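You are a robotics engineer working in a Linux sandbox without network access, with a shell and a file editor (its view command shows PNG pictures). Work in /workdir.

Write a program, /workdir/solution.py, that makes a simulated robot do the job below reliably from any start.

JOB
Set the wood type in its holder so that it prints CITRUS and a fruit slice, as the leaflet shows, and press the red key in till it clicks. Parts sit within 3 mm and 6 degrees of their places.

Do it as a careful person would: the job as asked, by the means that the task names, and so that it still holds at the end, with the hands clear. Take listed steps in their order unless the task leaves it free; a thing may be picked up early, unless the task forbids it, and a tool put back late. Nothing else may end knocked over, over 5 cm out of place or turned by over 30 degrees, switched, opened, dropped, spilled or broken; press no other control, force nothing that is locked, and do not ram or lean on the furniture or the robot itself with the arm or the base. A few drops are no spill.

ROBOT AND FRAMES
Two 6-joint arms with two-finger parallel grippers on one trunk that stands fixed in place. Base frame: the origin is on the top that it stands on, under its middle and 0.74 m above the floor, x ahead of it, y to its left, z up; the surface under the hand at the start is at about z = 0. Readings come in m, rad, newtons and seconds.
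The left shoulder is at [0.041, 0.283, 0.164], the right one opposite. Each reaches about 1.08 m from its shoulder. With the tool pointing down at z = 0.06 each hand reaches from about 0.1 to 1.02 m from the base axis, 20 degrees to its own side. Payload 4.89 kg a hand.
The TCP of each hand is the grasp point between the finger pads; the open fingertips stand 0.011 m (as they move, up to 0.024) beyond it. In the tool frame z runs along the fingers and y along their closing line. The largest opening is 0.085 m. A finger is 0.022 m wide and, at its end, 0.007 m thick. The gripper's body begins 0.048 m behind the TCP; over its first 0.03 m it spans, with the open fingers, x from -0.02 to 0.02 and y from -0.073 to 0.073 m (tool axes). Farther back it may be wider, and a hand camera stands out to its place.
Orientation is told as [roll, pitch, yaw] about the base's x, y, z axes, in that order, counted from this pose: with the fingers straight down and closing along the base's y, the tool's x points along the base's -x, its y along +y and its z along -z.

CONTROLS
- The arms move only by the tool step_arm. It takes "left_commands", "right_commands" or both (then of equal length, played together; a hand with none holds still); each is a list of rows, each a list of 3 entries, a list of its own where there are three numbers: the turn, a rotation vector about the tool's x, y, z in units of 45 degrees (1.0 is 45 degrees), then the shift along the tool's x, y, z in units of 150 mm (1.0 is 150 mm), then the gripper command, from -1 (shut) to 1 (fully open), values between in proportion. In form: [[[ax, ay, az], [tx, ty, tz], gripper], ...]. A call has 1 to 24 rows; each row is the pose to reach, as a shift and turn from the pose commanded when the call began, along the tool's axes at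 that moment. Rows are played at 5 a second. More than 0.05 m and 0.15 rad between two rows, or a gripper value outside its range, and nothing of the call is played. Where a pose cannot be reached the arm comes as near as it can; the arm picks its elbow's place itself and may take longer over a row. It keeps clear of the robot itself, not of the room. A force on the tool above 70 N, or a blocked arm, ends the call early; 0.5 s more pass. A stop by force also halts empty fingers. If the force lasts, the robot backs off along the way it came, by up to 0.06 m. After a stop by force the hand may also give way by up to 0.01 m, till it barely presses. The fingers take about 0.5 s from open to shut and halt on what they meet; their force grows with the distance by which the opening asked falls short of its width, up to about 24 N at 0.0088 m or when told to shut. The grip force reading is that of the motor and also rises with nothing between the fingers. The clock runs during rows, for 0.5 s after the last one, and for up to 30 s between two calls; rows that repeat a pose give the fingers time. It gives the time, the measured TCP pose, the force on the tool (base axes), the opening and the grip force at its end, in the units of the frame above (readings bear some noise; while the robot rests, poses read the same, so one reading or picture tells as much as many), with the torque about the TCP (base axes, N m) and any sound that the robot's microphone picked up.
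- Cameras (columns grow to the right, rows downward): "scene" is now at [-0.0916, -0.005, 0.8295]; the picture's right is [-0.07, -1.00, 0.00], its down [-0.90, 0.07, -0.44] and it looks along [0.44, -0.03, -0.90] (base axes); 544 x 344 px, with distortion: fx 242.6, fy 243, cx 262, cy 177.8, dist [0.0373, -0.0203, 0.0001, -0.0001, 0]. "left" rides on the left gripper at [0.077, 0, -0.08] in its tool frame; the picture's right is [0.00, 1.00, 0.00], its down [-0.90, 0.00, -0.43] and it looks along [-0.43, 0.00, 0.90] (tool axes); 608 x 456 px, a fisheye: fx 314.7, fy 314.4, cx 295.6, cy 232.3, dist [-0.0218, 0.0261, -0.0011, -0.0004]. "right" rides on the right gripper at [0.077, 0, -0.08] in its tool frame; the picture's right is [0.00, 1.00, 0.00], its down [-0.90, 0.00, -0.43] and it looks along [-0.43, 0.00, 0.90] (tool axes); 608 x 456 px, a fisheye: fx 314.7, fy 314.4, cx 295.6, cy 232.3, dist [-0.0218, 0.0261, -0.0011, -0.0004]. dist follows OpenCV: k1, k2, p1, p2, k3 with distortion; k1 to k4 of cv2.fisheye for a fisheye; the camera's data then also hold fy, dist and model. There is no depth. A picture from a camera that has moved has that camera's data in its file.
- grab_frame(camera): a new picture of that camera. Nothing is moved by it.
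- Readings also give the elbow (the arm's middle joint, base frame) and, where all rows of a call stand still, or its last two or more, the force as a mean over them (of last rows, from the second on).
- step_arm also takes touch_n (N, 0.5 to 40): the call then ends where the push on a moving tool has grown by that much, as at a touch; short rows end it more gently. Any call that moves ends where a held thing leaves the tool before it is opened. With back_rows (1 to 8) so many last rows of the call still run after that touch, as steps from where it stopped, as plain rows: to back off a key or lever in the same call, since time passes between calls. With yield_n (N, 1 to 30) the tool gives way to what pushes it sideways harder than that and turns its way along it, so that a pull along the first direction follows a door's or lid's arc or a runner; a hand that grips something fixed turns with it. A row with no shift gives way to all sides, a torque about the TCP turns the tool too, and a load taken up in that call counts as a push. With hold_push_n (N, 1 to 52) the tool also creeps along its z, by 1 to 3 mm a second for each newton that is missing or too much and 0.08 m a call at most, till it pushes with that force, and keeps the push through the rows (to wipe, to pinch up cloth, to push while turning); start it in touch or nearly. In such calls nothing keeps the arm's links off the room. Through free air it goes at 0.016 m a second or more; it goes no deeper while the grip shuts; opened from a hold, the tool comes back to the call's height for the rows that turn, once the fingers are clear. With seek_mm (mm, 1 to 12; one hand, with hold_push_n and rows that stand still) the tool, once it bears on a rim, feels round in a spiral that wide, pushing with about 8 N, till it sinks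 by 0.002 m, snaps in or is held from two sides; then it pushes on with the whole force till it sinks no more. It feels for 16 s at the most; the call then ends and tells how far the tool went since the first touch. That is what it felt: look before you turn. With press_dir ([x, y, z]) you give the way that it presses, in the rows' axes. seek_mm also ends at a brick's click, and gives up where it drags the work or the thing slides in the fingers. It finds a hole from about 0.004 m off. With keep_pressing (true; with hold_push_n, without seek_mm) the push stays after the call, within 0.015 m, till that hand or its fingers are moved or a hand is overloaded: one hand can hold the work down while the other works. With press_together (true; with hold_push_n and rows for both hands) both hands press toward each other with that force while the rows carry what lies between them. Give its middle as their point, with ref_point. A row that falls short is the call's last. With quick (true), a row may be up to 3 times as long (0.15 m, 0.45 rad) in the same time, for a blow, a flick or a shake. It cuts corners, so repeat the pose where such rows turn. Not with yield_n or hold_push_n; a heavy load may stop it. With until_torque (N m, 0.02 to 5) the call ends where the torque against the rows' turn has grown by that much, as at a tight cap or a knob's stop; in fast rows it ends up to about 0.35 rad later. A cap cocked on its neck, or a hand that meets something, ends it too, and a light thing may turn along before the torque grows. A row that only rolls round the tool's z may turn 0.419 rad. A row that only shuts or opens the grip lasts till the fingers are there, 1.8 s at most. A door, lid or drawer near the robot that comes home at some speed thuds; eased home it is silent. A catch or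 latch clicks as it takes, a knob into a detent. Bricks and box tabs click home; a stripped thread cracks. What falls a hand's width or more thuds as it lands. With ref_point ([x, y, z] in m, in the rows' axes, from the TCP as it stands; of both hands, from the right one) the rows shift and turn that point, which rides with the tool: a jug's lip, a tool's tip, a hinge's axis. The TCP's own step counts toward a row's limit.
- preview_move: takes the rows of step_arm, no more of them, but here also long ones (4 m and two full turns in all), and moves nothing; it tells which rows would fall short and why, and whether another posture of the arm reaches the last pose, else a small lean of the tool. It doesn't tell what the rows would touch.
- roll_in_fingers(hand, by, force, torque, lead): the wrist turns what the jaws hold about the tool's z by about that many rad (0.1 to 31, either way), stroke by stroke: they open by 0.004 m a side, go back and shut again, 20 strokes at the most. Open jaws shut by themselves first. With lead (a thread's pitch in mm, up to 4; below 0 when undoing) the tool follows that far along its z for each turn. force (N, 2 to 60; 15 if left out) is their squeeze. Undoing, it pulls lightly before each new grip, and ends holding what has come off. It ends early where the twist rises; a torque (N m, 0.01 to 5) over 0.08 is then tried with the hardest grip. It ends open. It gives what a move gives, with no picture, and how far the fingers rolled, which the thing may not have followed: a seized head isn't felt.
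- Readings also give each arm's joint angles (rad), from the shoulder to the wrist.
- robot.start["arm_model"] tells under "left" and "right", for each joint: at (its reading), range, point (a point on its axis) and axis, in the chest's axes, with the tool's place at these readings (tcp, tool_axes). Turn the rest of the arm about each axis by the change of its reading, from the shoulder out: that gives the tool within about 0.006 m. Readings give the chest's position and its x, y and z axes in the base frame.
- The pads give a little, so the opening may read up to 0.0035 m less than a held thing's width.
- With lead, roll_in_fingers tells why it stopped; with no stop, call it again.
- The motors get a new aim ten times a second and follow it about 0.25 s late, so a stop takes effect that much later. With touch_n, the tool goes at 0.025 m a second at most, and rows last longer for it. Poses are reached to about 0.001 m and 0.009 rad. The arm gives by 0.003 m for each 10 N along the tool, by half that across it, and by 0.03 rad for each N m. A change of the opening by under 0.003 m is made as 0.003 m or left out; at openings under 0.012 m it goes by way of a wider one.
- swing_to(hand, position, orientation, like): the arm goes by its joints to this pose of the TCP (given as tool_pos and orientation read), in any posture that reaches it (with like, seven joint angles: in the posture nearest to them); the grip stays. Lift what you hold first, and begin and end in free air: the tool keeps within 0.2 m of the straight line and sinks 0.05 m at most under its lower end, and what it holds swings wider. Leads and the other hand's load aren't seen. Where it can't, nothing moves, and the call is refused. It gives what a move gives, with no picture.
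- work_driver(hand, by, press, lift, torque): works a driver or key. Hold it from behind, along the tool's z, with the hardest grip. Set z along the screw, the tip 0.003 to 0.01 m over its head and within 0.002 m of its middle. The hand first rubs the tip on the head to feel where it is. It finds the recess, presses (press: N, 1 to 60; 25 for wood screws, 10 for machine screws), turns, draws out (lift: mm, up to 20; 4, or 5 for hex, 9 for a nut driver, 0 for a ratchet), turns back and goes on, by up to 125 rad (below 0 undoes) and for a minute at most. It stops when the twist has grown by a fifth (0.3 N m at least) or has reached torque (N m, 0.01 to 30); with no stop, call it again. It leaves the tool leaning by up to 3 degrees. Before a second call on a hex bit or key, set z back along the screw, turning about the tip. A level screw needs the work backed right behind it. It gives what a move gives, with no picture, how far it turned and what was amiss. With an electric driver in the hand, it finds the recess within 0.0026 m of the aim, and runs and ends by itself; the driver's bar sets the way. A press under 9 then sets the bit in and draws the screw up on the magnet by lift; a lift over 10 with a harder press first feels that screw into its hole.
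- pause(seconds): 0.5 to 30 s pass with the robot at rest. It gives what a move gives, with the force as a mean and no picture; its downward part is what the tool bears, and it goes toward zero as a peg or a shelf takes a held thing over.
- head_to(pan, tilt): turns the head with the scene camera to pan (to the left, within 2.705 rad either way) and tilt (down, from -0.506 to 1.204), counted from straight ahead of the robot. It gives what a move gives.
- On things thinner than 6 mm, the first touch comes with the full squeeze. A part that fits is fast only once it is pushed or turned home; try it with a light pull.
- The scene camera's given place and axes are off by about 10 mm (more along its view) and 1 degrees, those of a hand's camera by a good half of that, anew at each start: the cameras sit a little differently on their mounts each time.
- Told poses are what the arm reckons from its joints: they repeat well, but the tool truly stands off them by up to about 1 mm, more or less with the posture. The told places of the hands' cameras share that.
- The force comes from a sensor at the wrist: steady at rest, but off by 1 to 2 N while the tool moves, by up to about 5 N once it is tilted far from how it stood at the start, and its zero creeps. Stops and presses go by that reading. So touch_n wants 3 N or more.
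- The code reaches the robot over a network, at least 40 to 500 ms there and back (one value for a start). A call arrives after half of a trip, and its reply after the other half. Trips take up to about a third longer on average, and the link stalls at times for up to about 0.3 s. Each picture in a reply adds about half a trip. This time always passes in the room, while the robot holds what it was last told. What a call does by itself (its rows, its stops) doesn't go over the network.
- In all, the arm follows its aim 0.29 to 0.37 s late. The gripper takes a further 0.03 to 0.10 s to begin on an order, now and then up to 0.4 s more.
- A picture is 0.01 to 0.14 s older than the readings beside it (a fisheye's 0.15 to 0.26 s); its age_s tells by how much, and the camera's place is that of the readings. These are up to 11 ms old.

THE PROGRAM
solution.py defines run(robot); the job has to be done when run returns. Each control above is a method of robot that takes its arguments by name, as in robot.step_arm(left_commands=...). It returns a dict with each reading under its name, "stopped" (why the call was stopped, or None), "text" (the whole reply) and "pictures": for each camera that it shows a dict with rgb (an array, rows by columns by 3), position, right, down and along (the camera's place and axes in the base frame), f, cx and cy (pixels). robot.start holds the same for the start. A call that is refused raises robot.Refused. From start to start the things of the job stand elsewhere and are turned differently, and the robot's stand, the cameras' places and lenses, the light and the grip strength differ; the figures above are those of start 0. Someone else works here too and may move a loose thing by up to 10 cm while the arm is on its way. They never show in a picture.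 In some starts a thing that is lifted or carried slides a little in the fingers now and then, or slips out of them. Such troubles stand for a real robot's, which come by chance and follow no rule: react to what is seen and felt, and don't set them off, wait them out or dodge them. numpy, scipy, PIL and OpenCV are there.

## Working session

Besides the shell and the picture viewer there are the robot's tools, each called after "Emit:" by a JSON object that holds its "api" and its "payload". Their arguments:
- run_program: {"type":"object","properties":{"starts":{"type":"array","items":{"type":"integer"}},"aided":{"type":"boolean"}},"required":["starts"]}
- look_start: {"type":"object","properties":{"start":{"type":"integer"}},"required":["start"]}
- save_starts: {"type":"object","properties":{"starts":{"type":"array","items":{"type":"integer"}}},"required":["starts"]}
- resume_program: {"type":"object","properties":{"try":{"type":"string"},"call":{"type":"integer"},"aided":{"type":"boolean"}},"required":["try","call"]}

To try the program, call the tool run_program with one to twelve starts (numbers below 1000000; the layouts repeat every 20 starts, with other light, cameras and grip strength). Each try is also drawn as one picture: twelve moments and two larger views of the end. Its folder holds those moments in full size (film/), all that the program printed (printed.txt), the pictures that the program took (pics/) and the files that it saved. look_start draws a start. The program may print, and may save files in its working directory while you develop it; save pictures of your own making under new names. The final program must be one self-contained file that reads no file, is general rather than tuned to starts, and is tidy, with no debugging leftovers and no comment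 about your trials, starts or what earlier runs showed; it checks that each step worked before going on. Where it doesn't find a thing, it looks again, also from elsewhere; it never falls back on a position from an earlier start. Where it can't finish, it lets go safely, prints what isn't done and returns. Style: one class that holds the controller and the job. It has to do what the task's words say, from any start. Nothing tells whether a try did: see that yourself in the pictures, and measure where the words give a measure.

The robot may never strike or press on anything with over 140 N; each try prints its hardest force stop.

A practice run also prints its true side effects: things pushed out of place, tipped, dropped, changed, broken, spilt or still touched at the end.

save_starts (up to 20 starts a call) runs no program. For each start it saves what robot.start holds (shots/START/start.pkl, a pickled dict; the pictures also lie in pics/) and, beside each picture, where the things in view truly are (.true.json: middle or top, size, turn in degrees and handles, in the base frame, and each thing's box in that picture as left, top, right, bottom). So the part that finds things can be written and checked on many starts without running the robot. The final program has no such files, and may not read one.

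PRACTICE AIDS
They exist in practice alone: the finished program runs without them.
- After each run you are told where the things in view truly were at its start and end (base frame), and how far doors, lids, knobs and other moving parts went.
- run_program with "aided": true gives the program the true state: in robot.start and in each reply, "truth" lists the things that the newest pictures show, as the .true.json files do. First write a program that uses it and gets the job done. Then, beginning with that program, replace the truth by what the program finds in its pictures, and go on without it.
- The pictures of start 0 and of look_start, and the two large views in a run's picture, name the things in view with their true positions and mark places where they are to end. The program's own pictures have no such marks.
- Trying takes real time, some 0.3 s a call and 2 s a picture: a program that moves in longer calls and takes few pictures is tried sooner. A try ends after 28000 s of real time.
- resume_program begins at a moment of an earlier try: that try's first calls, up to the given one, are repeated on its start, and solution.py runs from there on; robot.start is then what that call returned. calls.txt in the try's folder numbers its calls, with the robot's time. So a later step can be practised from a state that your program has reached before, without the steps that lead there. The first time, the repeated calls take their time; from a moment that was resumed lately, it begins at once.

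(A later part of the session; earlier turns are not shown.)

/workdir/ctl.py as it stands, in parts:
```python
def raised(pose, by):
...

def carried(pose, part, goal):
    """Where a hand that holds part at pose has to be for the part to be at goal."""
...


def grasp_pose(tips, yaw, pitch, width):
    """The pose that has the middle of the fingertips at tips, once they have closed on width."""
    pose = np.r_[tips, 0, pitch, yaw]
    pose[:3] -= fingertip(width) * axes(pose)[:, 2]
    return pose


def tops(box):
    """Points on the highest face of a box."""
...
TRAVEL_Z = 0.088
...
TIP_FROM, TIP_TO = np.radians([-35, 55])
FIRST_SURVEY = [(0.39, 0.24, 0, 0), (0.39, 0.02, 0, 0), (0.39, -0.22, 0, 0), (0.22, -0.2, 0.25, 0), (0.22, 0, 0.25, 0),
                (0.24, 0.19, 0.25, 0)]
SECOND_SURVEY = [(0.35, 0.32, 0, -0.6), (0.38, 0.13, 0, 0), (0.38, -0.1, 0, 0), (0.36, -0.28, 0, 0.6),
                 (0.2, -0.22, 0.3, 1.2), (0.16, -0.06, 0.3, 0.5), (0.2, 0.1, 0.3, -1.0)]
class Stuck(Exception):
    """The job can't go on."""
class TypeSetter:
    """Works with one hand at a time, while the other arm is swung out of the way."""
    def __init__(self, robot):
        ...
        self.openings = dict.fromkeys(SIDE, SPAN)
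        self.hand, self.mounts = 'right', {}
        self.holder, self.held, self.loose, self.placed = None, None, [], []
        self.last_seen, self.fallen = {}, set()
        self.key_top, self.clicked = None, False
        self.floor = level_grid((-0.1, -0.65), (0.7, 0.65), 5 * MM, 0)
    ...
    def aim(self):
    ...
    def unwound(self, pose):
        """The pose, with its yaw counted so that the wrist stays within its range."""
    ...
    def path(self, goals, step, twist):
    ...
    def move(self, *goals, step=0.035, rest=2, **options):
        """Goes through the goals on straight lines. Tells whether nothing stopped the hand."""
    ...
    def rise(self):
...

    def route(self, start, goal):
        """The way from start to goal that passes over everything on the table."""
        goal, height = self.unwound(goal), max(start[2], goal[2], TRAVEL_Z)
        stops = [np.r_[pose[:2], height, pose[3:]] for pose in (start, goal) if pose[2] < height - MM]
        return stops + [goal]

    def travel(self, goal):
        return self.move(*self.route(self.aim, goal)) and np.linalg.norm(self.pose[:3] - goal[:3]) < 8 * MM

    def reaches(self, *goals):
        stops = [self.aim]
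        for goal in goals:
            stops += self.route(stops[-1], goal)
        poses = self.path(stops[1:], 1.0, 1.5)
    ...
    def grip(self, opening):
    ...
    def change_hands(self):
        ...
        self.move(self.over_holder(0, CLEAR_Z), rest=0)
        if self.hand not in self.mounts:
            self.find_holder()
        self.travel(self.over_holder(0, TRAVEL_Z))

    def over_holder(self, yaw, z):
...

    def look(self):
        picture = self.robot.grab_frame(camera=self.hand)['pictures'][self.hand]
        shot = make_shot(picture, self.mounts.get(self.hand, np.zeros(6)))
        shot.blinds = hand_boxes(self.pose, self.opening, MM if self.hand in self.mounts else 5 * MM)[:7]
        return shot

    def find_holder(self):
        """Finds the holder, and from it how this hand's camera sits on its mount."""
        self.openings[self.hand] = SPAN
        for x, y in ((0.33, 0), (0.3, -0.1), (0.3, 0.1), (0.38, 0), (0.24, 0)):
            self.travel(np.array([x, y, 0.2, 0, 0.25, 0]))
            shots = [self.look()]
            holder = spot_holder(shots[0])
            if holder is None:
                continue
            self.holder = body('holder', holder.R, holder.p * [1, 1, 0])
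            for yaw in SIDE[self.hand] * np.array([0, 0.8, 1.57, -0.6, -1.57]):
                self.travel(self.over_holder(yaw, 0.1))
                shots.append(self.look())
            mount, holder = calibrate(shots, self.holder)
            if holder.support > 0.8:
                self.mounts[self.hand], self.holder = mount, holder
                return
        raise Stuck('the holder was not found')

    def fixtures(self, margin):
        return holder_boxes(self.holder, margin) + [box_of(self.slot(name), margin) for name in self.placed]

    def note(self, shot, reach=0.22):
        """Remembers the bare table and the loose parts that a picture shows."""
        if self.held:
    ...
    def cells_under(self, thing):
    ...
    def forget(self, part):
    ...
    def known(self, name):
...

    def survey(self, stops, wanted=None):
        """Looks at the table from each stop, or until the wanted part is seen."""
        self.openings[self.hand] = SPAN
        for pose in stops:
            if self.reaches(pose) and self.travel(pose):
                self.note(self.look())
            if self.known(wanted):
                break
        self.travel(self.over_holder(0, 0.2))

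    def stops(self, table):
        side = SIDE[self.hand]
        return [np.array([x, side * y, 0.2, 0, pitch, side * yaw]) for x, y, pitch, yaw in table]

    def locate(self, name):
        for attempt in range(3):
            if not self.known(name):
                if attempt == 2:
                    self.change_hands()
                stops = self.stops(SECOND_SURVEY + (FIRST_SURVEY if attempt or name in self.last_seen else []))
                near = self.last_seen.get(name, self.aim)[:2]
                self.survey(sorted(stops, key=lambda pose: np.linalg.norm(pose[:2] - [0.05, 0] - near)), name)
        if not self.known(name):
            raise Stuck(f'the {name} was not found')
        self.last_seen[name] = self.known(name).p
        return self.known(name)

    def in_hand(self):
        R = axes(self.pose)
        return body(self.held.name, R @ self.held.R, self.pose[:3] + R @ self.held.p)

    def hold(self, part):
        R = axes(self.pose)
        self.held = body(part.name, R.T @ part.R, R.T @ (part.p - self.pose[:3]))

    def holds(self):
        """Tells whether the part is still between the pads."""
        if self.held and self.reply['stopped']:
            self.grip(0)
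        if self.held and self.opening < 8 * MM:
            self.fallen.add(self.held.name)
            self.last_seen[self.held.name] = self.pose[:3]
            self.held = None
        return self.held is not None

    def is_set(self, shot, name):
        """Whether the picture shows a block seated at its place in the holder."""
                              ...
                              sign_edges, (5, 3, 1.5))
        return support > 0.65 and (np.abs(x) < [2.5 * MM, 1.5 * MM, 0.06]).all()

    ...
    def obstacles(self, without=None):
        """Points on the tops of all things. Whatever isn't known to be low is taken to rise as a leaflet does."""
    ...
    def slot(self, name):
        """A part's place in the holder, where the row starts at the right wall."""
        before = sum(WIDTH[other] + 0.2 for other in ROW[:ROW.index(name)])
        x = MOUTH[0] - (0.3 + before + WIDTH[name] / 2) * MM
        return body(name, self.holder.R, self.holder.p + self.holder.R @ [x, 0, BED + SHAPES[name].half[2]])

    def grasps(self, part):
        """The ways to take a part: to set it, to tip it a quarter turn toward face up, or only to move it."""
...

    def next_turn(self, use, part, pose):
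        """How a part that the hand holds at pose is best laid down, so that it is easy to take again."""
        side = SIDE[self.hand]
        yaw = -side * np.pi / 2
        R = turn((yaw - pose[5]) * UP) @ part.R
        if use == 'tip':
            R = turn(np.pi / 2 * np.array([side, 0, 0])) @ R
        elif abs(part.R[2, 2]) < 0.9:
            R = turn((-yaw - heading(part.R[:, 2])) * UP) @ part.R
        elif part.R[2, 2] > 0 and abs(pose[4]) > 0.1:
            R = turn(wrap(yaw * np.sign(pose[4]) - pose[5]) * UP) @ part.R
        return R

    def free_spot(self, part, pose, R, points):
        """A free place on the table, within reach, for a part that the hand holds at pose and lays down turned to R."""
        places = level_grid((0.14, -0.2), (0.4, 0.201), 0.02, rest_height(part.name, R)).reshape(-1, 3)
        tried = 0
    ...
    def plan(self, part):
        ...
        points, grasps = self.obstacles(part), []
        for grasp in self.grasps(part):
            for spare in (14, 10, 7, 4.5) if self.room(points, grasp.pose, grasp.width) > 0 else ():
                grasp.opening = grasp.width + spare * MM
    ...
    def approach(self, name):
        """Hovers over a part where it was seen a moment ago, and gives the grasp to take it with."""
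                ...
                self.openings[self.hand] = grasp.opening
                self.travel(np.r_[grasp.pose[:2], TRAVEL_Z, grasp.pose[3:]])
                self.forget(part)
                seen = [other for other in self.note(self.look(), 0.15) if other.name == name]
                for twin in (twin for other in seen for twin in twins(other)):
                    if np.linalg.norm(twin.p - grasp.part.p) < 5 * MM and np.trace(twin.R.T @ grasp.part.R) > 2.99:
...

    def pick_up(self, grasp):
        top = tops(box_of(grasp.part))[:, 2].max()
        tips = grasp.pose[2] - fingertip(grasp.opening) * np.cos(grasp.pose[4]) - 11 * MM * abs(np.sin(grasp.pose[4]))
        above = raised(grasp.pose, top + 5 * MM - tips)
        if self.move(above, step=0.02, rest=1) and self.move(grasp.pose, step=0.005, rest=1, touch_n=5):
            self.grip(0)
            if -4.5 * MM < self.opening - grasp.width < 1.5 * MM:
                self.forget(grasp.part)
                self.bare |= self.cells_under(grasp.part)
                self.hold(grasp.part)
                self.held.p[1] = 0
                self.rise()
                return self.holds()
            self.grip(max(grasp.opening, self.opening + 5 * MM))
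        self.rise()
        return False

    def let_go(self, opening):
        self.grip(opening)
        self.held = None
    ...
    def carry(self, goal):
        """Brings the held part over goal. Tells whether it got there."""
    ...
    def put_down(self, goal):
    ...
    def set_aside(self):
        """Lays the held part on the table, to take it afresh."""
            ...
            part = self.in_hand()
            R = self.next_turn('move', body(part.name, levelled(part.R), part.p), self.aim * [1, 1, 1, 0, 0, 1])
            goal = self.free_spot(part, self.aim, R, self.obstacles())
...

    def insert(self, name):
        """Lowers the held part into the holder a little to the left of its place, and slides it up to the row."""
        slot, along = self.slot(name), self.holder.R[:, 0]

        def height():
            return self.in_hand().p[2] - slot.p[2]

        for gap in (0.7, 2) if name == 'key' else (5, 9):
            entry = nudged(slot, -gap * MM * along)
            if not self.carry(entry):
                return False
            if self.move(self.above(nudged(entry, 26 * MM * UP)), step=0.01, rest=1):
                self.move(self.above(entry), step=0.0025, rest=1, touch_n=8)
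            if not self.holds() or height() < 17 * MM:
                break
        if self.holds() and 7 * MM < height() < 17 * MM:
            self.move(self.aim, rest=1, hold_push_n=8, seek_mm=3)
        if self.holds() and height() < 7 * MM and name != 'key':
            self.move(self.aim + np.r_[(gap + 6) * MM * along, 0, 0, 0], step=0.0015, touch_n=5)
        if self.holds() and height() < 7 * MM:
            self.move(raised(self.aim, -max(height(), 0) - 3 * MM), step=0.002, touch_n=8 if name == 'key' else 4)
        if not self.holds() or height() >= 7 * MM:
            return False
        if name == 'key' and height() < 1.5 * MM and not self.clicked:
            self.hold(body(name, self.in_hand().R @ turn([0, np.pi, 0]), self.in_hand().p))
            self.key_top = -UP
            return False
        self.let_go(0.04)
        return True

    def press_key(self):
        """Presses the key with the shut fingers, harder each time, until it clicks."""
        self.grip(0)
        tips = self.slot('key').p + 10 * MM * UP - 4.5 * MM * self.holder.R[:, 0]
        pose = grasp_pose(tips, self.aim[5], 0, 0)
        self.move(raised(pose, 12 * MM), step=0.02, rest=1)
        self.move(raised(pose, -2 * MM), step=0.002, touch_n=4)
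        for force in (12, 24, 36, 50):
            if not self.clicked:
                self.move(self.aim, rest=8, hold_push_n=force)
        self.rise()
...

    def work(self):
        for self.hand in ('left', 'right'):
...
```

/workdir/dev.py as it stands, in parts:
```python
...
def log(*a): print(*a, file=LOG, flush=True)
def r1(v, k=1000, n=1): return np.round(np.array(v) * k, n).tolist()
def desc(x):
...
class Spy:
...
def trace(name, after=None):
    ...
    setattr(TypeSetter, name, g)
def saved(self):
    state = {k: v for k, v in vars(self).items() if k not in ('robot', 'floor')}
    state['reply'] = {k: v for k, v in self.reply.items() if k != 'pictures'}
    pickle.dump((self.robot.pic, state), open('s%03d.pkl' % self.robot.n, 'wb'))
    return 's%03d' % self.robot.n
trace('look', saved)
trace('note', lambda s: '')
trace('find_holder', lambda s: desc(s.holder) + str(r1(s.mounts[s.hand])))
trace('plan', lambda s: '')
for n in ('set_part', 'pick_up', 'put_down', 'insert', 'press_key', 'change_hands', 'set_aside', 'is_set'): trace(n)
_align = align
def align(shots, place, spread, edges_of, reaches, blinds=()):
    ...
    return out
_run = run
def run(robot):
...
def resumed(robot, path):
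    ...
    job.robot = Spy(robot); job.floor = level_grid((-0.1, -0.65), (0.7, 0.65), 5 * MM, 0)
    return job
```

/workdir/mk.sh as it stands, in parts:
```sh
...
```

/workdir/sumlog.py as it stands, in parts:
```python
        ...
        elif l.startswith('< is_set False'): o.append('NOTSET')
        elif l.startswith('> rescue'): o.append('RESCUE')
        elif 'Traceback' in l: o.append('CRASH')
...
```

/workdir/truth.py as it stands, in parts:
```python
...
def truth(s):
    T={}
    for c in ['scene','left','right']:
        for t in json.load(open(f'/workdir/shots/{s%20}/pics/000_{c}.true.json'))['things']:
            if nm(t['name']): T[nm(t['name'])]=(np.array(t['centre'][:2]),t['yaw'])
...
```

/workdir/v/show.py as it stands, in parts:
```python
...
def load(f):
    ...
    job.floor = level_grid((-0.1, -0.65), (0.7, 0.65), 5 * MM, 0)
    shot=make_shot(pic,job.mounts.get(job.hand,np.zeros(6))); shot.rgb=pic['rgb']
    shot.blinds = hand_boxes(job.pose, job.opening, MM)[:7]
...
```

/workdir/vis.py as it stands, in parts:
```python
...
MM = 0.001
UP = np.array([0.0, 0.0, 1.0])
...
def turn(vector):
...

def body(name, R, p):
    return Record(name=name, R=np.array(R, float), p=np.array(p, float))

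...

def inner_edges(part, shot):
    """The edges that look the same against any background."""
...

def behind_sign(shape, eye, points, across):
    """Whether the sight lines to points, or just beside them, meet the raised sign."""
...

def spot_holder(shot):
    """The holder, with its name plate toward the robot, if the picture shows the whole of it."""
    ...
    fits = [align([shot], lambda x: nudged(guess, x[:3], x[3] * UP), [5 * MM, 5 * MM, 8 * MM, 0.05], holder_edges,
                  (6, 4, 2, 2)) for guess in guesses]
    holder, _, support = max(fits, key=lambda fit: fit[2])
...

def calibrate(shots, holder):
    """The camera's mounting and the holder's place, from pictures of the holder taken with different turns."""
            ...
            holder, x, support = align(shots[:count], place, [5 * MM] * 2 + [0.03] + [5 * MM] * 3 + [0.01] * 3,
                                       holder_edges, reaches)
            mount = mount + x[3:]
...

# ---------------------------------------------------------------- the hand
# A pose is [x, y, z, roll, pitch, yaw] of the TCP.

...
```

```bash
cd /workdir
python3 - <<'E'
v=open('vis.py').read(); c=open('ctl.py').read(); d=open('dev.py').read()
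def rep(s,a,b):
    assert s.count(a)==1,(s.count(a),a); return s.replace(a,b)
def cut(s,a,b,new=''):
    i=s.index(a); j=s.index(b,i); return s[:i]+new+s[j:]
v=cut(v,'def inner_edges(','def behind_sign(')
v=rep(v,'''# ---------------------------------------------------------------- the hand
''','''def novelty(shot, empty, grid, blinds):
    """Along the sight lines through a level grid: 1 where something has come that the empty picture lacks, else -1.

    It is 0 where the view is barred."""
    now, before = project(shot, grid), project(empty, grid)
    change = []
    for channel in ('light', 'warm'):
        new, old = sample(getattr(shot, channel), now), sample(getattr(empty, channel), before)
        change.append(np.maximum(new - ndimage.maximum_filter(old, 3), ndimage.minimum_filter(old, 3) - new))
    novel = (np.maximum(*change) > 0.12) & (sample(shot.table, now) < 0.5)
    return np.where(novel, 1.0, -1.0) * in_sight(shot, shot.p + 1.3 * (grid - shot.p), blinds)


def fit_stray(views, name, holder, blinds):
    """The part that lies anyhow on the holder or against it, from pairs of pictures with and without it."""
    grid = level_grid((-0.19, -0.11), (0.19, 0.11), MM, 0.03) @ holder.R.T + holder.p
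    maps = [novelty(shot, empty, grid, blinds) for shot, empty in views]
    places = np.concatenate([level_grid(-PLINTH - 0.015, PLINTH + 0.015, 3 * MM, z) for z in np.arange(0.012, 0.06, 0.006)])
    places = places @ holder.R.T + holder.p

    def cells(shot, points):
        through = shot.p + (points - shot.p) * (0.03 - shot.p[2]) / (points[..., 2:] - shot.p[2])
        return ((through - grid[0, 0]) @ holder.R)[..., 1::-1] / MM

    votes = sum(sample(blur(image, 5), cells(shot, places)) for image, (shot, _) in zip(maps, views))
    centre = places.reshape(-1, 3)[votes.argmax()]
    eyes, ends, weights = [], [], []
    for image, (shot, _) in zip(maps, views):
        through = level_grid(centre - 0.036, centre + 0.036, 2 * MM, centre[2])
        weights.append(sample(blur(image, 0.8), cells(shot, through)).ravel())
        ends.append(shot.p + 1.5 * (through.reshape(-1, 3) - shot.p))
        eyes.append(np.tile(shot.p, (len(ends[-1]), 1)))
    weights = np.concatenate(weights)
    eyes, ends, weights = np.concatenate(eyes)[weights != 0], np.concatenate(ends)[weights != 0], weights[weights != 0]

    def worth(part):
        return weights @ crosses_box(eyes, ends, *box_of(part))

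    random = np.random.default_rng(0)
    best = [body(name, turn(random.normal(size=3) * 3), centre) for _ in range(40)]
    for spread in np.geomspace(1, 0.1, 14):
        best += [nudged(part, random.normal(size=3) * 4 * MM * spread, random.normal(size=3) * 0.4 * spread)
                 for part in best * 12]
        best = sorted(best, key=worth, reverse=True)[:30]
    part = best[0]
    inside = crosses_box(eyes, ends, *box_of(part))
    part.score = weights[inside].sum() / max(np.abs(weights[inside]).sum(), 50 * len(views))
    return part


# ---------------------------------------------------------------- the hand
''')
v=rep(v,'''def body(name, R, p):
    return Record(name=name, R=np.array(R, float), p=np.array(p, float))''','''def body(name, R, p):
    return Record(name=name, R=np.array(R, float), p=np.array(p, float), stray=False)''')
c=rep(c,'''def grasp_pose(tips, yaw, pitch, width):
    """The pose that has the middle of the fingertips at tips, once they have closed on width."""
    pose = np.r_[tips, 0, pitch, yaw]
''','''def grasp_pose(tips, yaw, pitch, width, roll=0.0):
    """The pose that has the middle of the fingertips at tips, once they have closed on width."""
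    pose = np.r_[tips, Rotation.from_euler('ZXY', [yaw, roll, pitch]).as_euler('xyz')]
''')
c=rep(c,'''FIRST_SURVEY =''','''HOLDER_VIEWS = [(-0.07, 0), (0.07, 0), (0, 0.8), (0, 1.57), (0, 2.5), (0, -1.57)]
FIRST_SURVEY =''')
c=rep(c,'''        self.hand, self.mounts = 'right', {}
''','''        self.hand, self.cameras = 'right', {}
''')
c=rep(c,'''        self.last_seen, self.fallen = {}, set()
''','''        self.last_seen, self.fallen, self.blind_poses = {}, set(), []
''')
c=cut(c,'    def route(self','    def travel(self','''    def route(self, start, goal):
        """The way from start to goal over everything on the table. Near the leaflet, the hand turns over the holder."""
        goal, height = self.unwound(goal), max(start[2], goal[2], TRAVEL_Z)
        high = [np.r_[pose[:2], height, pose[3:]] for pose in (start, goal)]
        stops = high[:start[2] < height - MM]
        if self.hand in self.cameras and np.linalg.norm((goal - start)[3:]) > 0.3:
            points = self.obstacles()
            room = [self.room(points[points[:, 2] > 0.06], pose, SPAN) for pose in np.linspace(*high, 12)]
            if min(room) < min(room[0], room[-1], 0):
                stops += [np.r_[self.holder.p[:2], pose[2:]] for pose in high]
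        return stops + high[1:][:goal[2] < height - MM] + [goal]

'''.replace('high[:start[2] < height - MM]','high[:1] if start[2] < height - MM else []').replace("stops + high[1:][:goal[2] < height - MM] + [goal]","stops + (high[1:] if goal[2] < height - MM else []) + [goal]"))
c=rep(c,'''        if self.hand not in self.mounts:
            self.find_holder()
''','''        if self.hand not in self.cameras:
            self.find_holder()
        self.holder = self.cameras[self.hand].holder
''')
c=cut(c,'    def look(self):','    def fixtures(self','''    def look(self):
        picture, camera = self.robot.grab_frame(camera=self.hand)['pictures'][self.hand], self.cameras.get(self.hand)
        shot = make_shot(picture, camera.mount if camera else np.zeros(6))
        shot.blinds = hand_boxes(self.pose, self.opening, MM if camera else 5 * MM)[:7]
        return shot

    def look_from(self, pose):
        self.openings[self.hand] = SPAN
        self.travel(pose)
        return self.look()

    def find_holder(self):
        """Finds the holder, and from it how this hand's camera sits on its mount."""
        row = [box_of(self.slot(name), 4 * MM) for name in self.placed]
        for x, y in ((0.33, 0), (0.3, -0.1), (0.3, 0.1), (0.38, 0), (0.24, 0)):
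            first = self.look_from(np.array([x, y, 0.2, 0, 0.25, 0]))
            holder = spot_holder(first, row)
            if holder is None:
                continue
            side, holder = SIDE[self.hand], body('holder', holder.R, holder.p * [1, 1, 0])
            poses = [np.r_[holder.p + [0, side * y, 0.1], 0, 0, -side * yaw] for y, yaw in HOLDER_VIEWS]
            shots = [self.look_from(pose) for pose in poses]
            mount, holder = calibrate([first] + shots, holder, row)
            if holder.support > 0.75:
                self.cameras[self.hand] = Record(mount=mount, holder=holder, views=list(zip(poses, shots)))
                self.holder = holder
                return
        raise Stuck('the holder was not found')

''')
v=rep(v,'def spot_holder(shot):','def spot_holder(shot, blinds):')
v=rep(v,'''                  (6, 4, 2, 2)) for guess in guesses]''','''                  (6, 4, 2, 2), blinds) for guess in guesses]''')
v=rep(v,'def calibrate(shots, holder):','def calibrate(shots, holder, blinds):')
v=rep(v,'''                                       holder_edges, reaches)''','''                                       holder_edges, reaches, blinds)''')
c=cut(c,'    def survey(self','    def in_hand(self','''    def survey(self, stops, wanted=None):
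        """Looks at the table from each stop, or until the wanted part is seen."""
        for pose in stops:
            if not self.known(wanted) and self.reaches(pose):
                self.note(self.look_from(pose))
        self.travel(self.over_holder(0, 0.2))

    def stops(self, table):
        side = SIDE[self.hand]
        return [np.array([x, side * y, 0.2, 0, pitch, side * yaw]) for x, y, pitch, yaw in table]

    def search_holder(self, name):
        """Looks whether a part that was lost lies on the holder."""
        views = [(self.look_from(pose), empty) for pose, empty in self.cameras[self.hand].views]
        blinds = self.fixtures(1.5 * MM)[2:] + [box_of(part, 3 * MM) for part in self.loose]
        part = fit_stray(views, name, self.holder, blinds)
        if part.score > 0.4:
            part.stray, part.merit = True, 2
            self.loose.append(part)

    def locate(self, name):
        near = self.last_seen.get(name, self.aim)[:2]
        if not self.known(name) and name in self.fallen and np.linalg.norm(near - self.holder.p[:2]) < 0.2:
            self.search_holder(name)
        for attempt in range(3):
            if not self.known(name):
                if attempt == 2:
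                    self.change_hands()
                stops = self.stops(SECOND_SURVEY + (FIRST_SURVEY if attempt or name in self.last_seen else []))
                self.survey(sorted(stops, key=lambda pose: np.linalg.norm(pose[:2] - [0.05, 0] - near)), name)
            if not self.known(name) and name in self.fallen:
                self.search_holder(name)
        if not self.known(name):
            raise Stuck(f'the {name} was not found')
        self.last_seen[name] = self.known(name).p
        return self.known(name)

''')
c=rep(c,'''            self.fallen.add(self.held.name)
            self.last_seen[self.held.name] = self.pose[:3]
            self.held = None
        return self.held is not None
''','''            self.lose(self.held.name)
        return self.held is not None

    def lose(self, name):
        self.fallen.add(name)
        self.last_seen[name] = self.pose[:3]
        self.held, self.key_top = None, None
''')
c=rep(c,"[2.5 * MM, 1.5 * MM, 0.06]","[2.5 * MM, 2.5 * MM, 0.08]")
c=rep(c,'''        before = sum(WIDTH[other] + 0.2 for other in ROW[:ROW.index(name)])
        x = MOUTH[0] - (0.3 + before + WIDTH[name] / 2) * MM
''','''        before = sum(WIDTH[other] + 0.12 for other in ROW[:ROW.index(name)])
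        x = MOUTH[0] - (before + WIDTH[name] / 2) * MM
''')
c=rep(c,'''    def next_turn(self''','''    def stray_grasps(self, part):
        """The ways to lift a part that lies anyhow: across any of its sides, with the hand leaning as they do."""
        R, middle, half = box_of(part)
        for k, sign, pitch, shift, lift in itertools.product(range(3), (-1, 1), (0, 0.35, -0.35), (0, -5, 5, -9, 9),
                                                             (-4, 0, 3, 6)):
            roll, yaw = np.arcsin(sign * R[2, k]), heading(sign * R[:, k]) - np.pi / 2
            frame = turn(yaw * UP) @ turn([roll, 0, 0])
            tips = middle + frame @ [shift * MM, 0, lift * MM]
            low = tips[2] - 11 * MM * abs(np.sin(pitch)) - (half[k] + 14 * MM) * abs(np.sin(roll))
            if abs(roll) < 0.7 and low > 2 * MM and np.abs(frame[:, 2] @ R) @ half > (lift + 2) * MM:
                yield Record(use='move', cost=2 * abs(roll) + abs(pitch) + 0.08 * abs(shift) + 0.12 * lift, part=part,
                             width=2 * half[k], pose=self.unwound(grasp_pose(tips, yaw, pitch, 2 * half[k], roll)))

    def next_turn(self''')
c=cut(c,'    def next_turn(self','    def free_spot(self','''    def next_turn(self, use, part, pose):
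        """How a part that the hand holds at pose is best laid down, so that it is easy to take again."""
        side, flat = SIDE[self.hand], levelled(part.R)
        yaw = -side * np.pi / 2
        R = turn((yaw - pose[5]) * UP) @ flat
        if use == 'tip':
            R = turn(np.pi / 2 * np.array([side, 0, 0])) @ R
        elif part.stray:
            return R
        elif abs(flat[2, 2]) < 0.9:
            R = turn((-yaw - heading(flat[:, 2])) * UP) @ flat
        elif flat[2, 2] > 0 and abs(pose[4]) > 0.1:
            R = turn(wrap(yaw * np.sign(pose[4]) - pose[5]) * UP) @ flat
        return R

''')
c=rep(c,'''        for grasp in self.grasps(part):
            for spare''','''        for grasp in self.stray_grasps(part) if part.stray else self.grasps(part):
            if any((np.abs(grasp.pose - pose)[[0, 1, 4, 5]] < [0.02, 0.02, 0.1, 0.3]).all() for pose in self.blind_poses):
                grasp.cost += 5
            for spare''')
c=rep(c,'''                self.travel(np.r_[grasp.pose[:2], TRAVEL_Z, grasp.pose[3:]])
                self.forget(part)
                seen = [other for other in self.note(self.look(), 0.15) if other.name == name]
''','''                self.travel(backed(grasp.pose, TRAVEL_Z + 12 * MM * part.stray - grasp.pose[2]))
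                self.forget(part)
                if part.stray:
                    return grasp
                seen = [other for other in self.note(self.look(), 0.15) if other.name == name]
                if not seen:
                    self.blind_poses.append(grasp.pose)
''')
c=rep(c,'''def carried(pose''','''def backed(pose, by):
    """The pose raised along the plane of the pads."""
    closing = axes(pose)[:, 1]
    way = UP - closing[2] * closing
    return pose + np.r_[by * way / way[2], 0, 0, 0]


def carried(pose''')
c=cut(c,'    def pick_up(self','    def let_go(self','''    def pick_up(self, grasp):
        pads = hand_boxes(grasp.pose, grasp.opening)[:2]
        low = min(p[2] - np.abs(R[2]) @ half for R, p, half in pads)
        above = backed(grasp.pose, tops(box_of(grasp.part))[:, 2].max() + 5 * MM - low)
        if self.move(above, step=0.02, rest=1) and self.move(grasp.pose, step=0.005, rest=1, touch_n=5):
            self.grip(0)
            if -4.5 * MM < self.opening - grasp.width < 1.5 * MM or grasp.part.stray and self.opening > 10 * MM:
                self.forget(grasp.part)
                self.bare |= self.cells_under(grasp.part)
                self.hold(grasp.part)
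                self.held.p[1] = 0
                self.rise()
                return self.holds()
            self.grip(max(grasp.opening, self.opening + 5 * MM))
        self.move(above, step=0.01, rest=0)
        self.rise()
        return False

''')
c=rep(c,"R = self.next_turn('move', body(part.name, levelled(part.R), part.p), self.aim * [1, 1, 1, 0, 0, 1])","R = self.next_turn('move', part, self.aim * [1, 1, 1, 0, 0, 1])")
c=cut(c,'    def insert(self','    def work(self','''    def insert(self, name):
        """Lowers the held part into the holder a little to the left of its place, and slides it up to the row."""
        slot, along = self.slot(name), np.r_[self.holder.R[:, 0], 0, 0, 0]

        def height():
            return self.in_hand().p[2] - slot.p[2] if self.holds() else np.nan

        def lower(force):
            self.move(raised(self.aim, -max(height(), 0) - 3 * MM), step=0.002, touch_n=force)

        for gap in (1.1, 2.4) if name == 'key' else (5, 9):
            entry = nudged(slot, -gap * MM * along[:3])
            if not self.carry(entry):
                return False
            if self.move(self.above(nudged(entry, 26 * MM * UP)), step=0.01, rest=1):
                self.move(self.above(entry), step=0.0025, rest=1, touch_n=8)
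            if not height() > 17 * MM:
                break
        if 8 * MM < height() < 17 * MM:
            self.move(self.aim, rest=1, hold_push_n=8, seek_mm=3)
        if name != 'key' and height() < 8 * MM:
            self.move(self.aim + (gap + 6) * MM * along, step=0.0015, touch_n=5)
            if height() < 8 * MM:
                lower(4)
        elif height() < 1.5 * MM and not self.clicked:
            # The key catches only beside the left wall, and only right side up.
            self.move(self.aim - 4 * MM * along, step=0.001, touch_n=4)
            self.move(raised(self.aim, 8.5 * MM), step=0.003)
            if self.holds():
                lower(6)
            if height() < 1.5 * MM and not self.clicked:
                self.hold(body(name, self.in_hand().R @ turn([0, np.pi, 0]), self.in_hand().p))
                self.key_top = -UP
                return False
        if not height() < 8 * MM:
            return False
        self.let_go(0.04)
        return True

    def press_key(self):
        """Presses the key with the shut fingers, harder each time, until it has clicked and is fully home."""
        self.grip(0)
        tips = self.slot('key').p + 10 * MM * UP - 4.5 * MM * self.holder.R[:, 0]
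        pose = grasp_pose(tips, self.aim[5], 0, 0)
        self.move(raised(pose, 14 * MM), step=0.02, rest=1)
        self.move(raised(pose, -2 * MM), step=0.002, touch_n=4)
        for force in (14, 26, 38, 52):
            self.move(self.aim, rest=8, hold_push_n=force)
            if self.clicked:
                self.move(self.aim, rest=8, hold_push_n=force)
                break
        self.rise()

    def seated(self, name):
        """Presses the key home, or looks whether a block sits at its place."""
        if name == 'key':
            self.press_key()
            return self.clicked
        return self.is_set(self.look(), name) or self.is_set(self.look_from(self.over_holder(0, 0.1)), name)

    def set_part(self, name):
        for _ in range(16):
            grasp = self.approach(name)
            self.clicked = False
            if not self.pick_up(grasp):
                continue
            if grasp.use != 'set':
                self.put_down(grasp.goal)
            elif not self.insert(name):
                self.set_aside()
            elif self.seated(name):
                self.placed.append(name)
                return
            else:
                self.lose(name)
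        raise Stuck(f'the {name} could not be set')

''')
c=rep(c,'''        self.openings[self.hand] = SPAN
        self.travel(self.over_holder(0, 0.1))
        shot = self.look()
''','''        shot = self.look_from(self.over_holder(0, 0.1))
''')
d=cut(d,'def saved(self):','trace(\'look\'','''def saved(self):
    state = {k: v for k, v in vars(self).items() if k not in ('robot', 'floor')}
    state['reply'] = {k: v for k, v in self.reply.items() if k != 'pictures'}
    state['cameras'] = {h: Record(mount=c.mount, holder=c.holder, views=[(p, s.number) for p, s in c.views]) for h, c in self.cameras.items()}
    pickle.dump((self.robot.pic, state), open('s%03d.pkl' % self.robot.n, 'wb'))
    return 's%03d' % self.robot.n
_look = TypeSetter.look
def look(self):
    shot = _look(self); shot.number = self.robot.n; return shot
TypeSetter.look = look
''')
d=rep(d,"r1(s.mounts[s.hand])","r1(s.cameras[s.hand].mount)")
d=rep(d,"'set_aside', 'is_set')","'set_aside', 'is_set', 'search_holder', 'lose')")
d=rep(d,'''_run = run''','''_fit_stray = fit_stray
def fit_stray(*a):
    out = _fit_stray(*a); log('    stray', desc(out)); return out
_run = run''')
d+='''    for c in job.cameras.values():
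        views = []
        for p, n in c.views:
            shot = make_shot(pickle.load(open(path.rsplit('/', 1)[0] + '/s%03d.pkl' % n, 'rb'))[0], c.mount); shot.number = n; views.append((p, shot))
        c.views = views
    return job
'''
d=rep(d,'''0)
    return job
    for c in''','''0)
    for c in''')
open('vis.py','w').write(v);open('ctl.py','w').write(c);open('dev.py','w').write(d)
s=open('v/show.py').read()
s=s.replace("job.mounts.get(job.hand,np.zeros(6))","job.mounts.get(job.hand,np.zeros(6)) if hasattr(job,'mounts') else job.cameras[job.hand].mount if job.hand in job.cameras else np.zeros(6)")
open('v/show.py','w').write(s)
s=open('sumlog.py').read()
s=s.replace("elif l.startswith('> rescue'): o.append('RESCUE')","elif l.startswith('    stray'): o.append('STRAY'+l.split()[-1])\n        elif l.startswith('DROP'): o.append('\\n '+l)")
open('sumlog.py','w').write(s)
E
cat > drop.py <<'E'

import os
def run(robot):
    rng = np.random.default_rng(int.from_bytes(os.urandom(4), 'little'))
    _insert = TypeSetter.insert; done = {}
    def insert(self, name):
        if done.get(name, 0) < DROPS.get(name, 0):
            done[name] = done.get(name, 0) + 1
            x = self.slot(name).p + self.holder.R @ [rng.uniform(-0.035, 0.03), rng.normal() * 0.016, 0]
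            pose = np.r_[x[:2], TRAVEL_Z, 0, 0, self.aim[5] + rng.uniform(-0.8, 0.8)]
            if self.travel(pose):
                log('DROP', r1((x - self.holder.p) @ self.holder.R, 1000, 0)[:2])
                self.openings[self.hand] = 0.05
                self.move(self.aim + np.r_[rng.normal(size=2) * 0.012, 0, 0, 0, rng.normal() * 0.15], step=0.01)
                self.lose(name)
                return False
        return _insert(self, name)
    TypeSetter.insert = insert
    spy = Spy(robot)
    try: _run(spy)
    except Exception: log(traceback.format_exc()); print(traceback.format_exc()[-300:])
E
sh mk.sh; (echo "DROPS = dict.fromkeys(ROW, 1)"; cat drop.py) >> solution.py; python3 -m py_compile solution.py
```

```text
(no output)
```

Emit:
{"api": "run_program", "payload": {"starts": [38,39,32,29]}}

```text
start 38: the program ran to its end; ended at 277 s after 173 calls; force stops 0; side effects: none; picture: runs/023_start38/film.png
truly, at the start (base frame, m): letter c block middle [0.123, 0.198, 0.012], turned 93.0 degrees; letter i block middle [0.438, -0.096, 0.012], turned -154.0 degrees; letter t block middle [0.381, -0.234, 0.012], turned -138.0 degrees; letter r block middle [0.181, 0.137, 0.012], turned 61.0 degrees; letter u block middle [0.332, -0.176, 0.012], turned 42.0 degrees; letter s block middle [0.201, -0.049, 0.012], turned 111.0 degrees; fruit slice block middle [0.175, 0.017, 0.012], turned -162.0 degrees; leaflet middle [0.581, -0.039, 0.133], turned -87.0 degrees; leaflet middle [0.632, -0.699, 0.133], turned -87.0 degrees; blue whole pan middle [0.391, -0.455, 0.006], turned -80.0 degrees; black whole pan middle [0.394, -0.509, 0.006], turned -89.0 degrees; orange whole pan middle [0.324, -0.432, 0.006], turned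 -95.0 degrees; yellow whole pan middle [0.321, -0.378, 0.006], turned -95.0 degrees; letter o block middle [0.317, 0.226, 0.012], turned -92.0 degrees; brown whole pan middle [0.327, -0.486, 0.006], turned -81.0 degrees; green whole pan middle [0.33, -0.54, 0.006], turned -88.0 degrees
truly, at the end (base frame, m): letter c block middle [0.36, 0.019, 0.015], turned 0.0 degrees; letter i block middle [0.438, -0.096, 0.012], turned -154.0 degrees; letter t block middle [0.381, -0.234, 0.012], turned -138.0 degrees; letter r block middle [0.181, 0.137, 0.012], turned 61.0 degrees; letter u block middle [0.332, -0.176, 0.012], turned 42.0 degrees; letter s block middle [0.201, -0.049, 0.012], turned 111.0 degrees; fruit slice block middle [0.175, 0.017, 0.012], turned -162.0 degrees; locking key middle [0.203, -0.299, 0.008], turned 92.0 degrees; leaflet middle [0.581, -0.039, 0.133], turned -87.0 degrees; letter o block middle [0.317, 0.226, 0.012], turned -92.0 degrees; letter e block middle [0.264, -0.268, 0.012], turned -94.0 degrees
truly, parts that move: white card box left front ear turns from 90 (shut) to 0 (open) degrees: -0 at the start, -0 to -0 on the way, -0 at the end; white card box inner wall turns from 90 (shut) to 0 (open) degrees: -0 at the start, -0 to -0 on the way, -0 at the end; white card box wall top turns from 90 (shut) to 0 (open) degrees: -0 at the start, -0 to -0 on the way, -0 at the end; white card box front wall turns from 90 (shut) to 0 (open) degrees: -0 at the start, -0 to -0 on the way, -0 at the end; white card box left side turns from 90 (shut) to 0 (open) degrees: 0 at the start, 0 to 0 on the way, 0 at the end
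Not done: neither hand can get at the C. Still to set: C, I, T, R, U, S, slice, key.

start 39: the program ran to its end; ended at 1289 s after 751 calls; force stops 0; side effects: none; picture: runs/023_start39/film.png
truly, at the start (base frame, m): letter c block middle [0.433, 0.228, 0.012], turned -1.0 degrees; letter i block middle [0.446, -0.203, 0.012], turned -52.0 degrees; letter t block middle [0.37, -0.212, 0.012], turned 172.0 degrees; letter r block middle [0.39, 0.003, 0.012], turned 110.0 degrees; letter u block middle [0.333, -0.134, 0.012], turned 144.0 degrees; letter s block middle [0.099, -0.025, 0.012], turned 1.0 degrees; fruit slice block middle [0.318, 0.188, 0.012], turned -175.0 degrees; locking key middle [0.336, -0.269, 0.008], turned 57.0 degrees; leaflet middle [0.568, 0.067, 0.133], turned -94.0 degrees; letter o block middle [0.333, 0.265, 0.012], turned -99.0 degrees
truly, at the end (base frame, m): letter c block middle [0.26, -0.043, 0.033], turned -94.0 degrees; letter i block middle [0.261, -0.026, 0.033], turned -94.0 degrees; letter t block middle [0.262, -0.01, 0.033], turned -94.0 degrees; letter r block middle [0.264, 0.011, 0.033], turned -94.0 degrees; letter u block middle [0.266, 0.033, 0.033], turned -94.0 degrees; letter s block middle [0.38, 0.0, 0.015], turned 180.0 degrees; fruit slice block middle [0.318, 0.188, 0.012], turned -175.0 degrees; locking key middle [0.336, -0.269, 0.008], turned 57.0 degrees; leaflet middle [0.568, 0.067, 0.133], turned -94.0 degrees; letter o block middle [0.333, 0.265, 0.012], turned -99.0 degrees; letter e block middle [0.216, -0.218, 0.012], turned -101.0 degrees; yellow whole pan middle [0.258, -0.334, 0.006], turned -103.0 degrees; pink whole pan middle [0.192, -0.329,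 0.006], turned -92.0 degrees
truly, parts that move: white card box left front ear turns from 90 (shut) to 0 (open) degrees: -0 at the start, -0 to -0 on the way, -0 at the end
Not done: the S could not be set. Still to set: S, slice, key.

start 32: the program ran to its end; ended at 324 s after 171 calls; force stops 0; side effects: none; picture: runs/023_start32/film.png
truly, at the start (base frame, m): letter c block middle [0.216, 0.286, 0.012], turned -12.0 degrees; letter i block middle [0.145, 0.032, 0.012], turned 23.0 degrees; letter t block middle [0.367, -0.256, 0.012], turned -156.0 degrees; letter r block middle [0.312, 0.171, 0.012], turned -101.0 degrees; letter u block middle [0.35, -0.177, 0.012], turned -53.0 degrees; letter s block middle [0.064, 0.116, 0.012], turned 49.0 degrees; fruit slice block middle [0.31, 0.238, 0.012], turned 148.0 degrees; locking key middle [0.375, 0.037, 0.008], turned 101.0 degrees; leaflet middle [0.534, 0.107, 0.133], turned -90.0 degrees; letter o block middle [0.285, 0.296, 0.012], turned -96.0 degrees
truly, at the end (base frame, m): letter c block middle [0.227, -0.015, 0.033], turned -91.0 degrees; letter i block middle [0.23, 0.026, 0.028], turned -2.0 degrees; letter t block middle [0.367, -0.256, 0.012], turned -156.0 degrees; letter r block middle [0.312, 0.171, 0.012], turned -101.0 degrees; letter u block middle [0.35, -0.177, 0.012], turned -53.0 degrees; letter s block middle [0.064, 0.116, 0.012], turned 49.0 degrees; fruit slice block middle [0.31, 0.238, 0.012], turned 148.0 degrees; locking key middle [0.375, 0.037, 0.008], turned 101.0 degrees; letter o block middle [0.285, 0.296, 0.012], turned -96.0 degrees; letter e block middle [0.193, -0.191, 0.012], turned -98.0 degrees; leaflet middle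 [0.534, 0.107, 0.133], turned -90.0 degrees; yellow whole pan middle [0.241, -0.306, 0.006], turned -100.0 degrees; pink whole pan middle [0.175, -0.304, 0.006], turned -89.0 degrees
Not done: neither hand can get at the I. Still to set: I, T, R, U, S, slice, key.

start 29: the program ran to its end; ended at 297 s after 144 calls; force stops 0; side effects: none; picture: runs/023_start29/film.png
truly, at the start (base frame, m): letter c block middle [0.269, 0.232, 0.012], turned 110.0 degrees; letter i block middle [0.122, 0.062, 0.012], turned 80.0 degrees; letter t block middle [0.374, 0.189, 0.012], turned 34.0 degrees; letter r block middle [0.04, 0.209, 0.012], turned 40.0 degrees; letter u block middle [0.255, -0.225, 0.012], turned 146.0 degrees; letter s block middle [0.364, 0.029, 0.012], turned -15.0 degrees; fruit slice block middle [0.293, -0.006, 0.012], turned -150.0 degrees; locking key middle [0.177, -0.1, 0.008], turned 136.0 degrees; leaflet middle [0.515, 0.122, 0.133], turned -82.0 degrees; letter o block middle [0.234, 0.323, 0.012], turned -88.0 degrees
truly, at the end (base frame, m): letter c block middle [0.222, 0.006, 0.033], turned -83.0 degrees; letter i block middle [0.289, 0.109, 0.007], turned -19.0 degrees; letter t block middle [0.374, 0.189, 0.012], turned 34.0 degrees; letter r block middle [0.04, 0.209, 0.012], turned 40.0 degrees; letter u block middle [0.255, -0.225, 0.012], turned 146.0 degrees; letter s block middle [0.364, 0.029, 0.012], turned -15.0 degrees; fruit slice block middle [0.293, -0.006, 0.012], turned -150.0 degrees; locking key middle [0.177, -0.1, 0.008], turned 136.0 degrees; letter o block middle [0.234, 0.323, 0.012], turned -88.0 degrees; letter e block middle [0.213, -0.173, 0.012], turned -90.0 degrees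; leaflet middle [0.515, 0.122, 0.133], turned -82.0 degrees; yellow whole pan middle [0.277, -0.28, 0.006], turned -91.0 degrees; pink whole pan middle [0.212, -0.287, 0.006], turned -80.0 degrees
truly, parts that move: white card box inner wall turns from 90 (shut) to 0 (open) degrees: -0 at the start, -0 to -0 on the way, -0 at the end; white card box wall top turns from 90 (shut) to 0 (open) degrees: -0 at the start, -0 to -0 on the way, -0 at the end; white card box front wall turns from 90 (shut) to 0 (open) degrees: -0 at the start, -0 to -0 on the way, -0 at the end
Not done: neither hand can get at the I. Still to set: I, T, R, U, S, slice, key.
```

```bash
cd /workdir; python3 sumlog.py '023_*' | cut -c1-260 | head -150; wc -l vis.py ctl.py dev.py drop.py
```

```text
023_start29  | DROP [82.0, 8.0] STRAYsc0.75 move set seek  | DROP [60.0, 15.0] STRAYsc0.43 noplan CHANGE noplan 
023_start32  |  C: set STOP#47[ the held thing left the tool ] INSERT-FAIL STRAYsc0.00 set  | DROP [60.0, 6.0] STRAYsc0.92 move MISS STRAYsc0.90 move MISS STRAYsc0.94 noplan CHANGE noplan 
023_start38  | DROP [54.0, -5.0] STRAYsc0.88 move STRAYsc-0.00 move STRAYsc-0.00 
023_start39  | DROP [54.0, 29.0] STRAYsc-0.00 set  | DROP [35.0, 8.0] STRAYsc0.88 move set seek  | DROP [16.0, 23.0] STRAYsc0.68 move set  | DROP [-11.0, -42.0] STRAYsc0.29 tip tip set  | DROP [7.0, -2.0] STRAYsc0.84 move move tip set  | DROP [-55.0, 1.0] STRA
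  577 vis.py
  650 ctl.py
   79 dev.py
   21 drop.py
 1327 total
```

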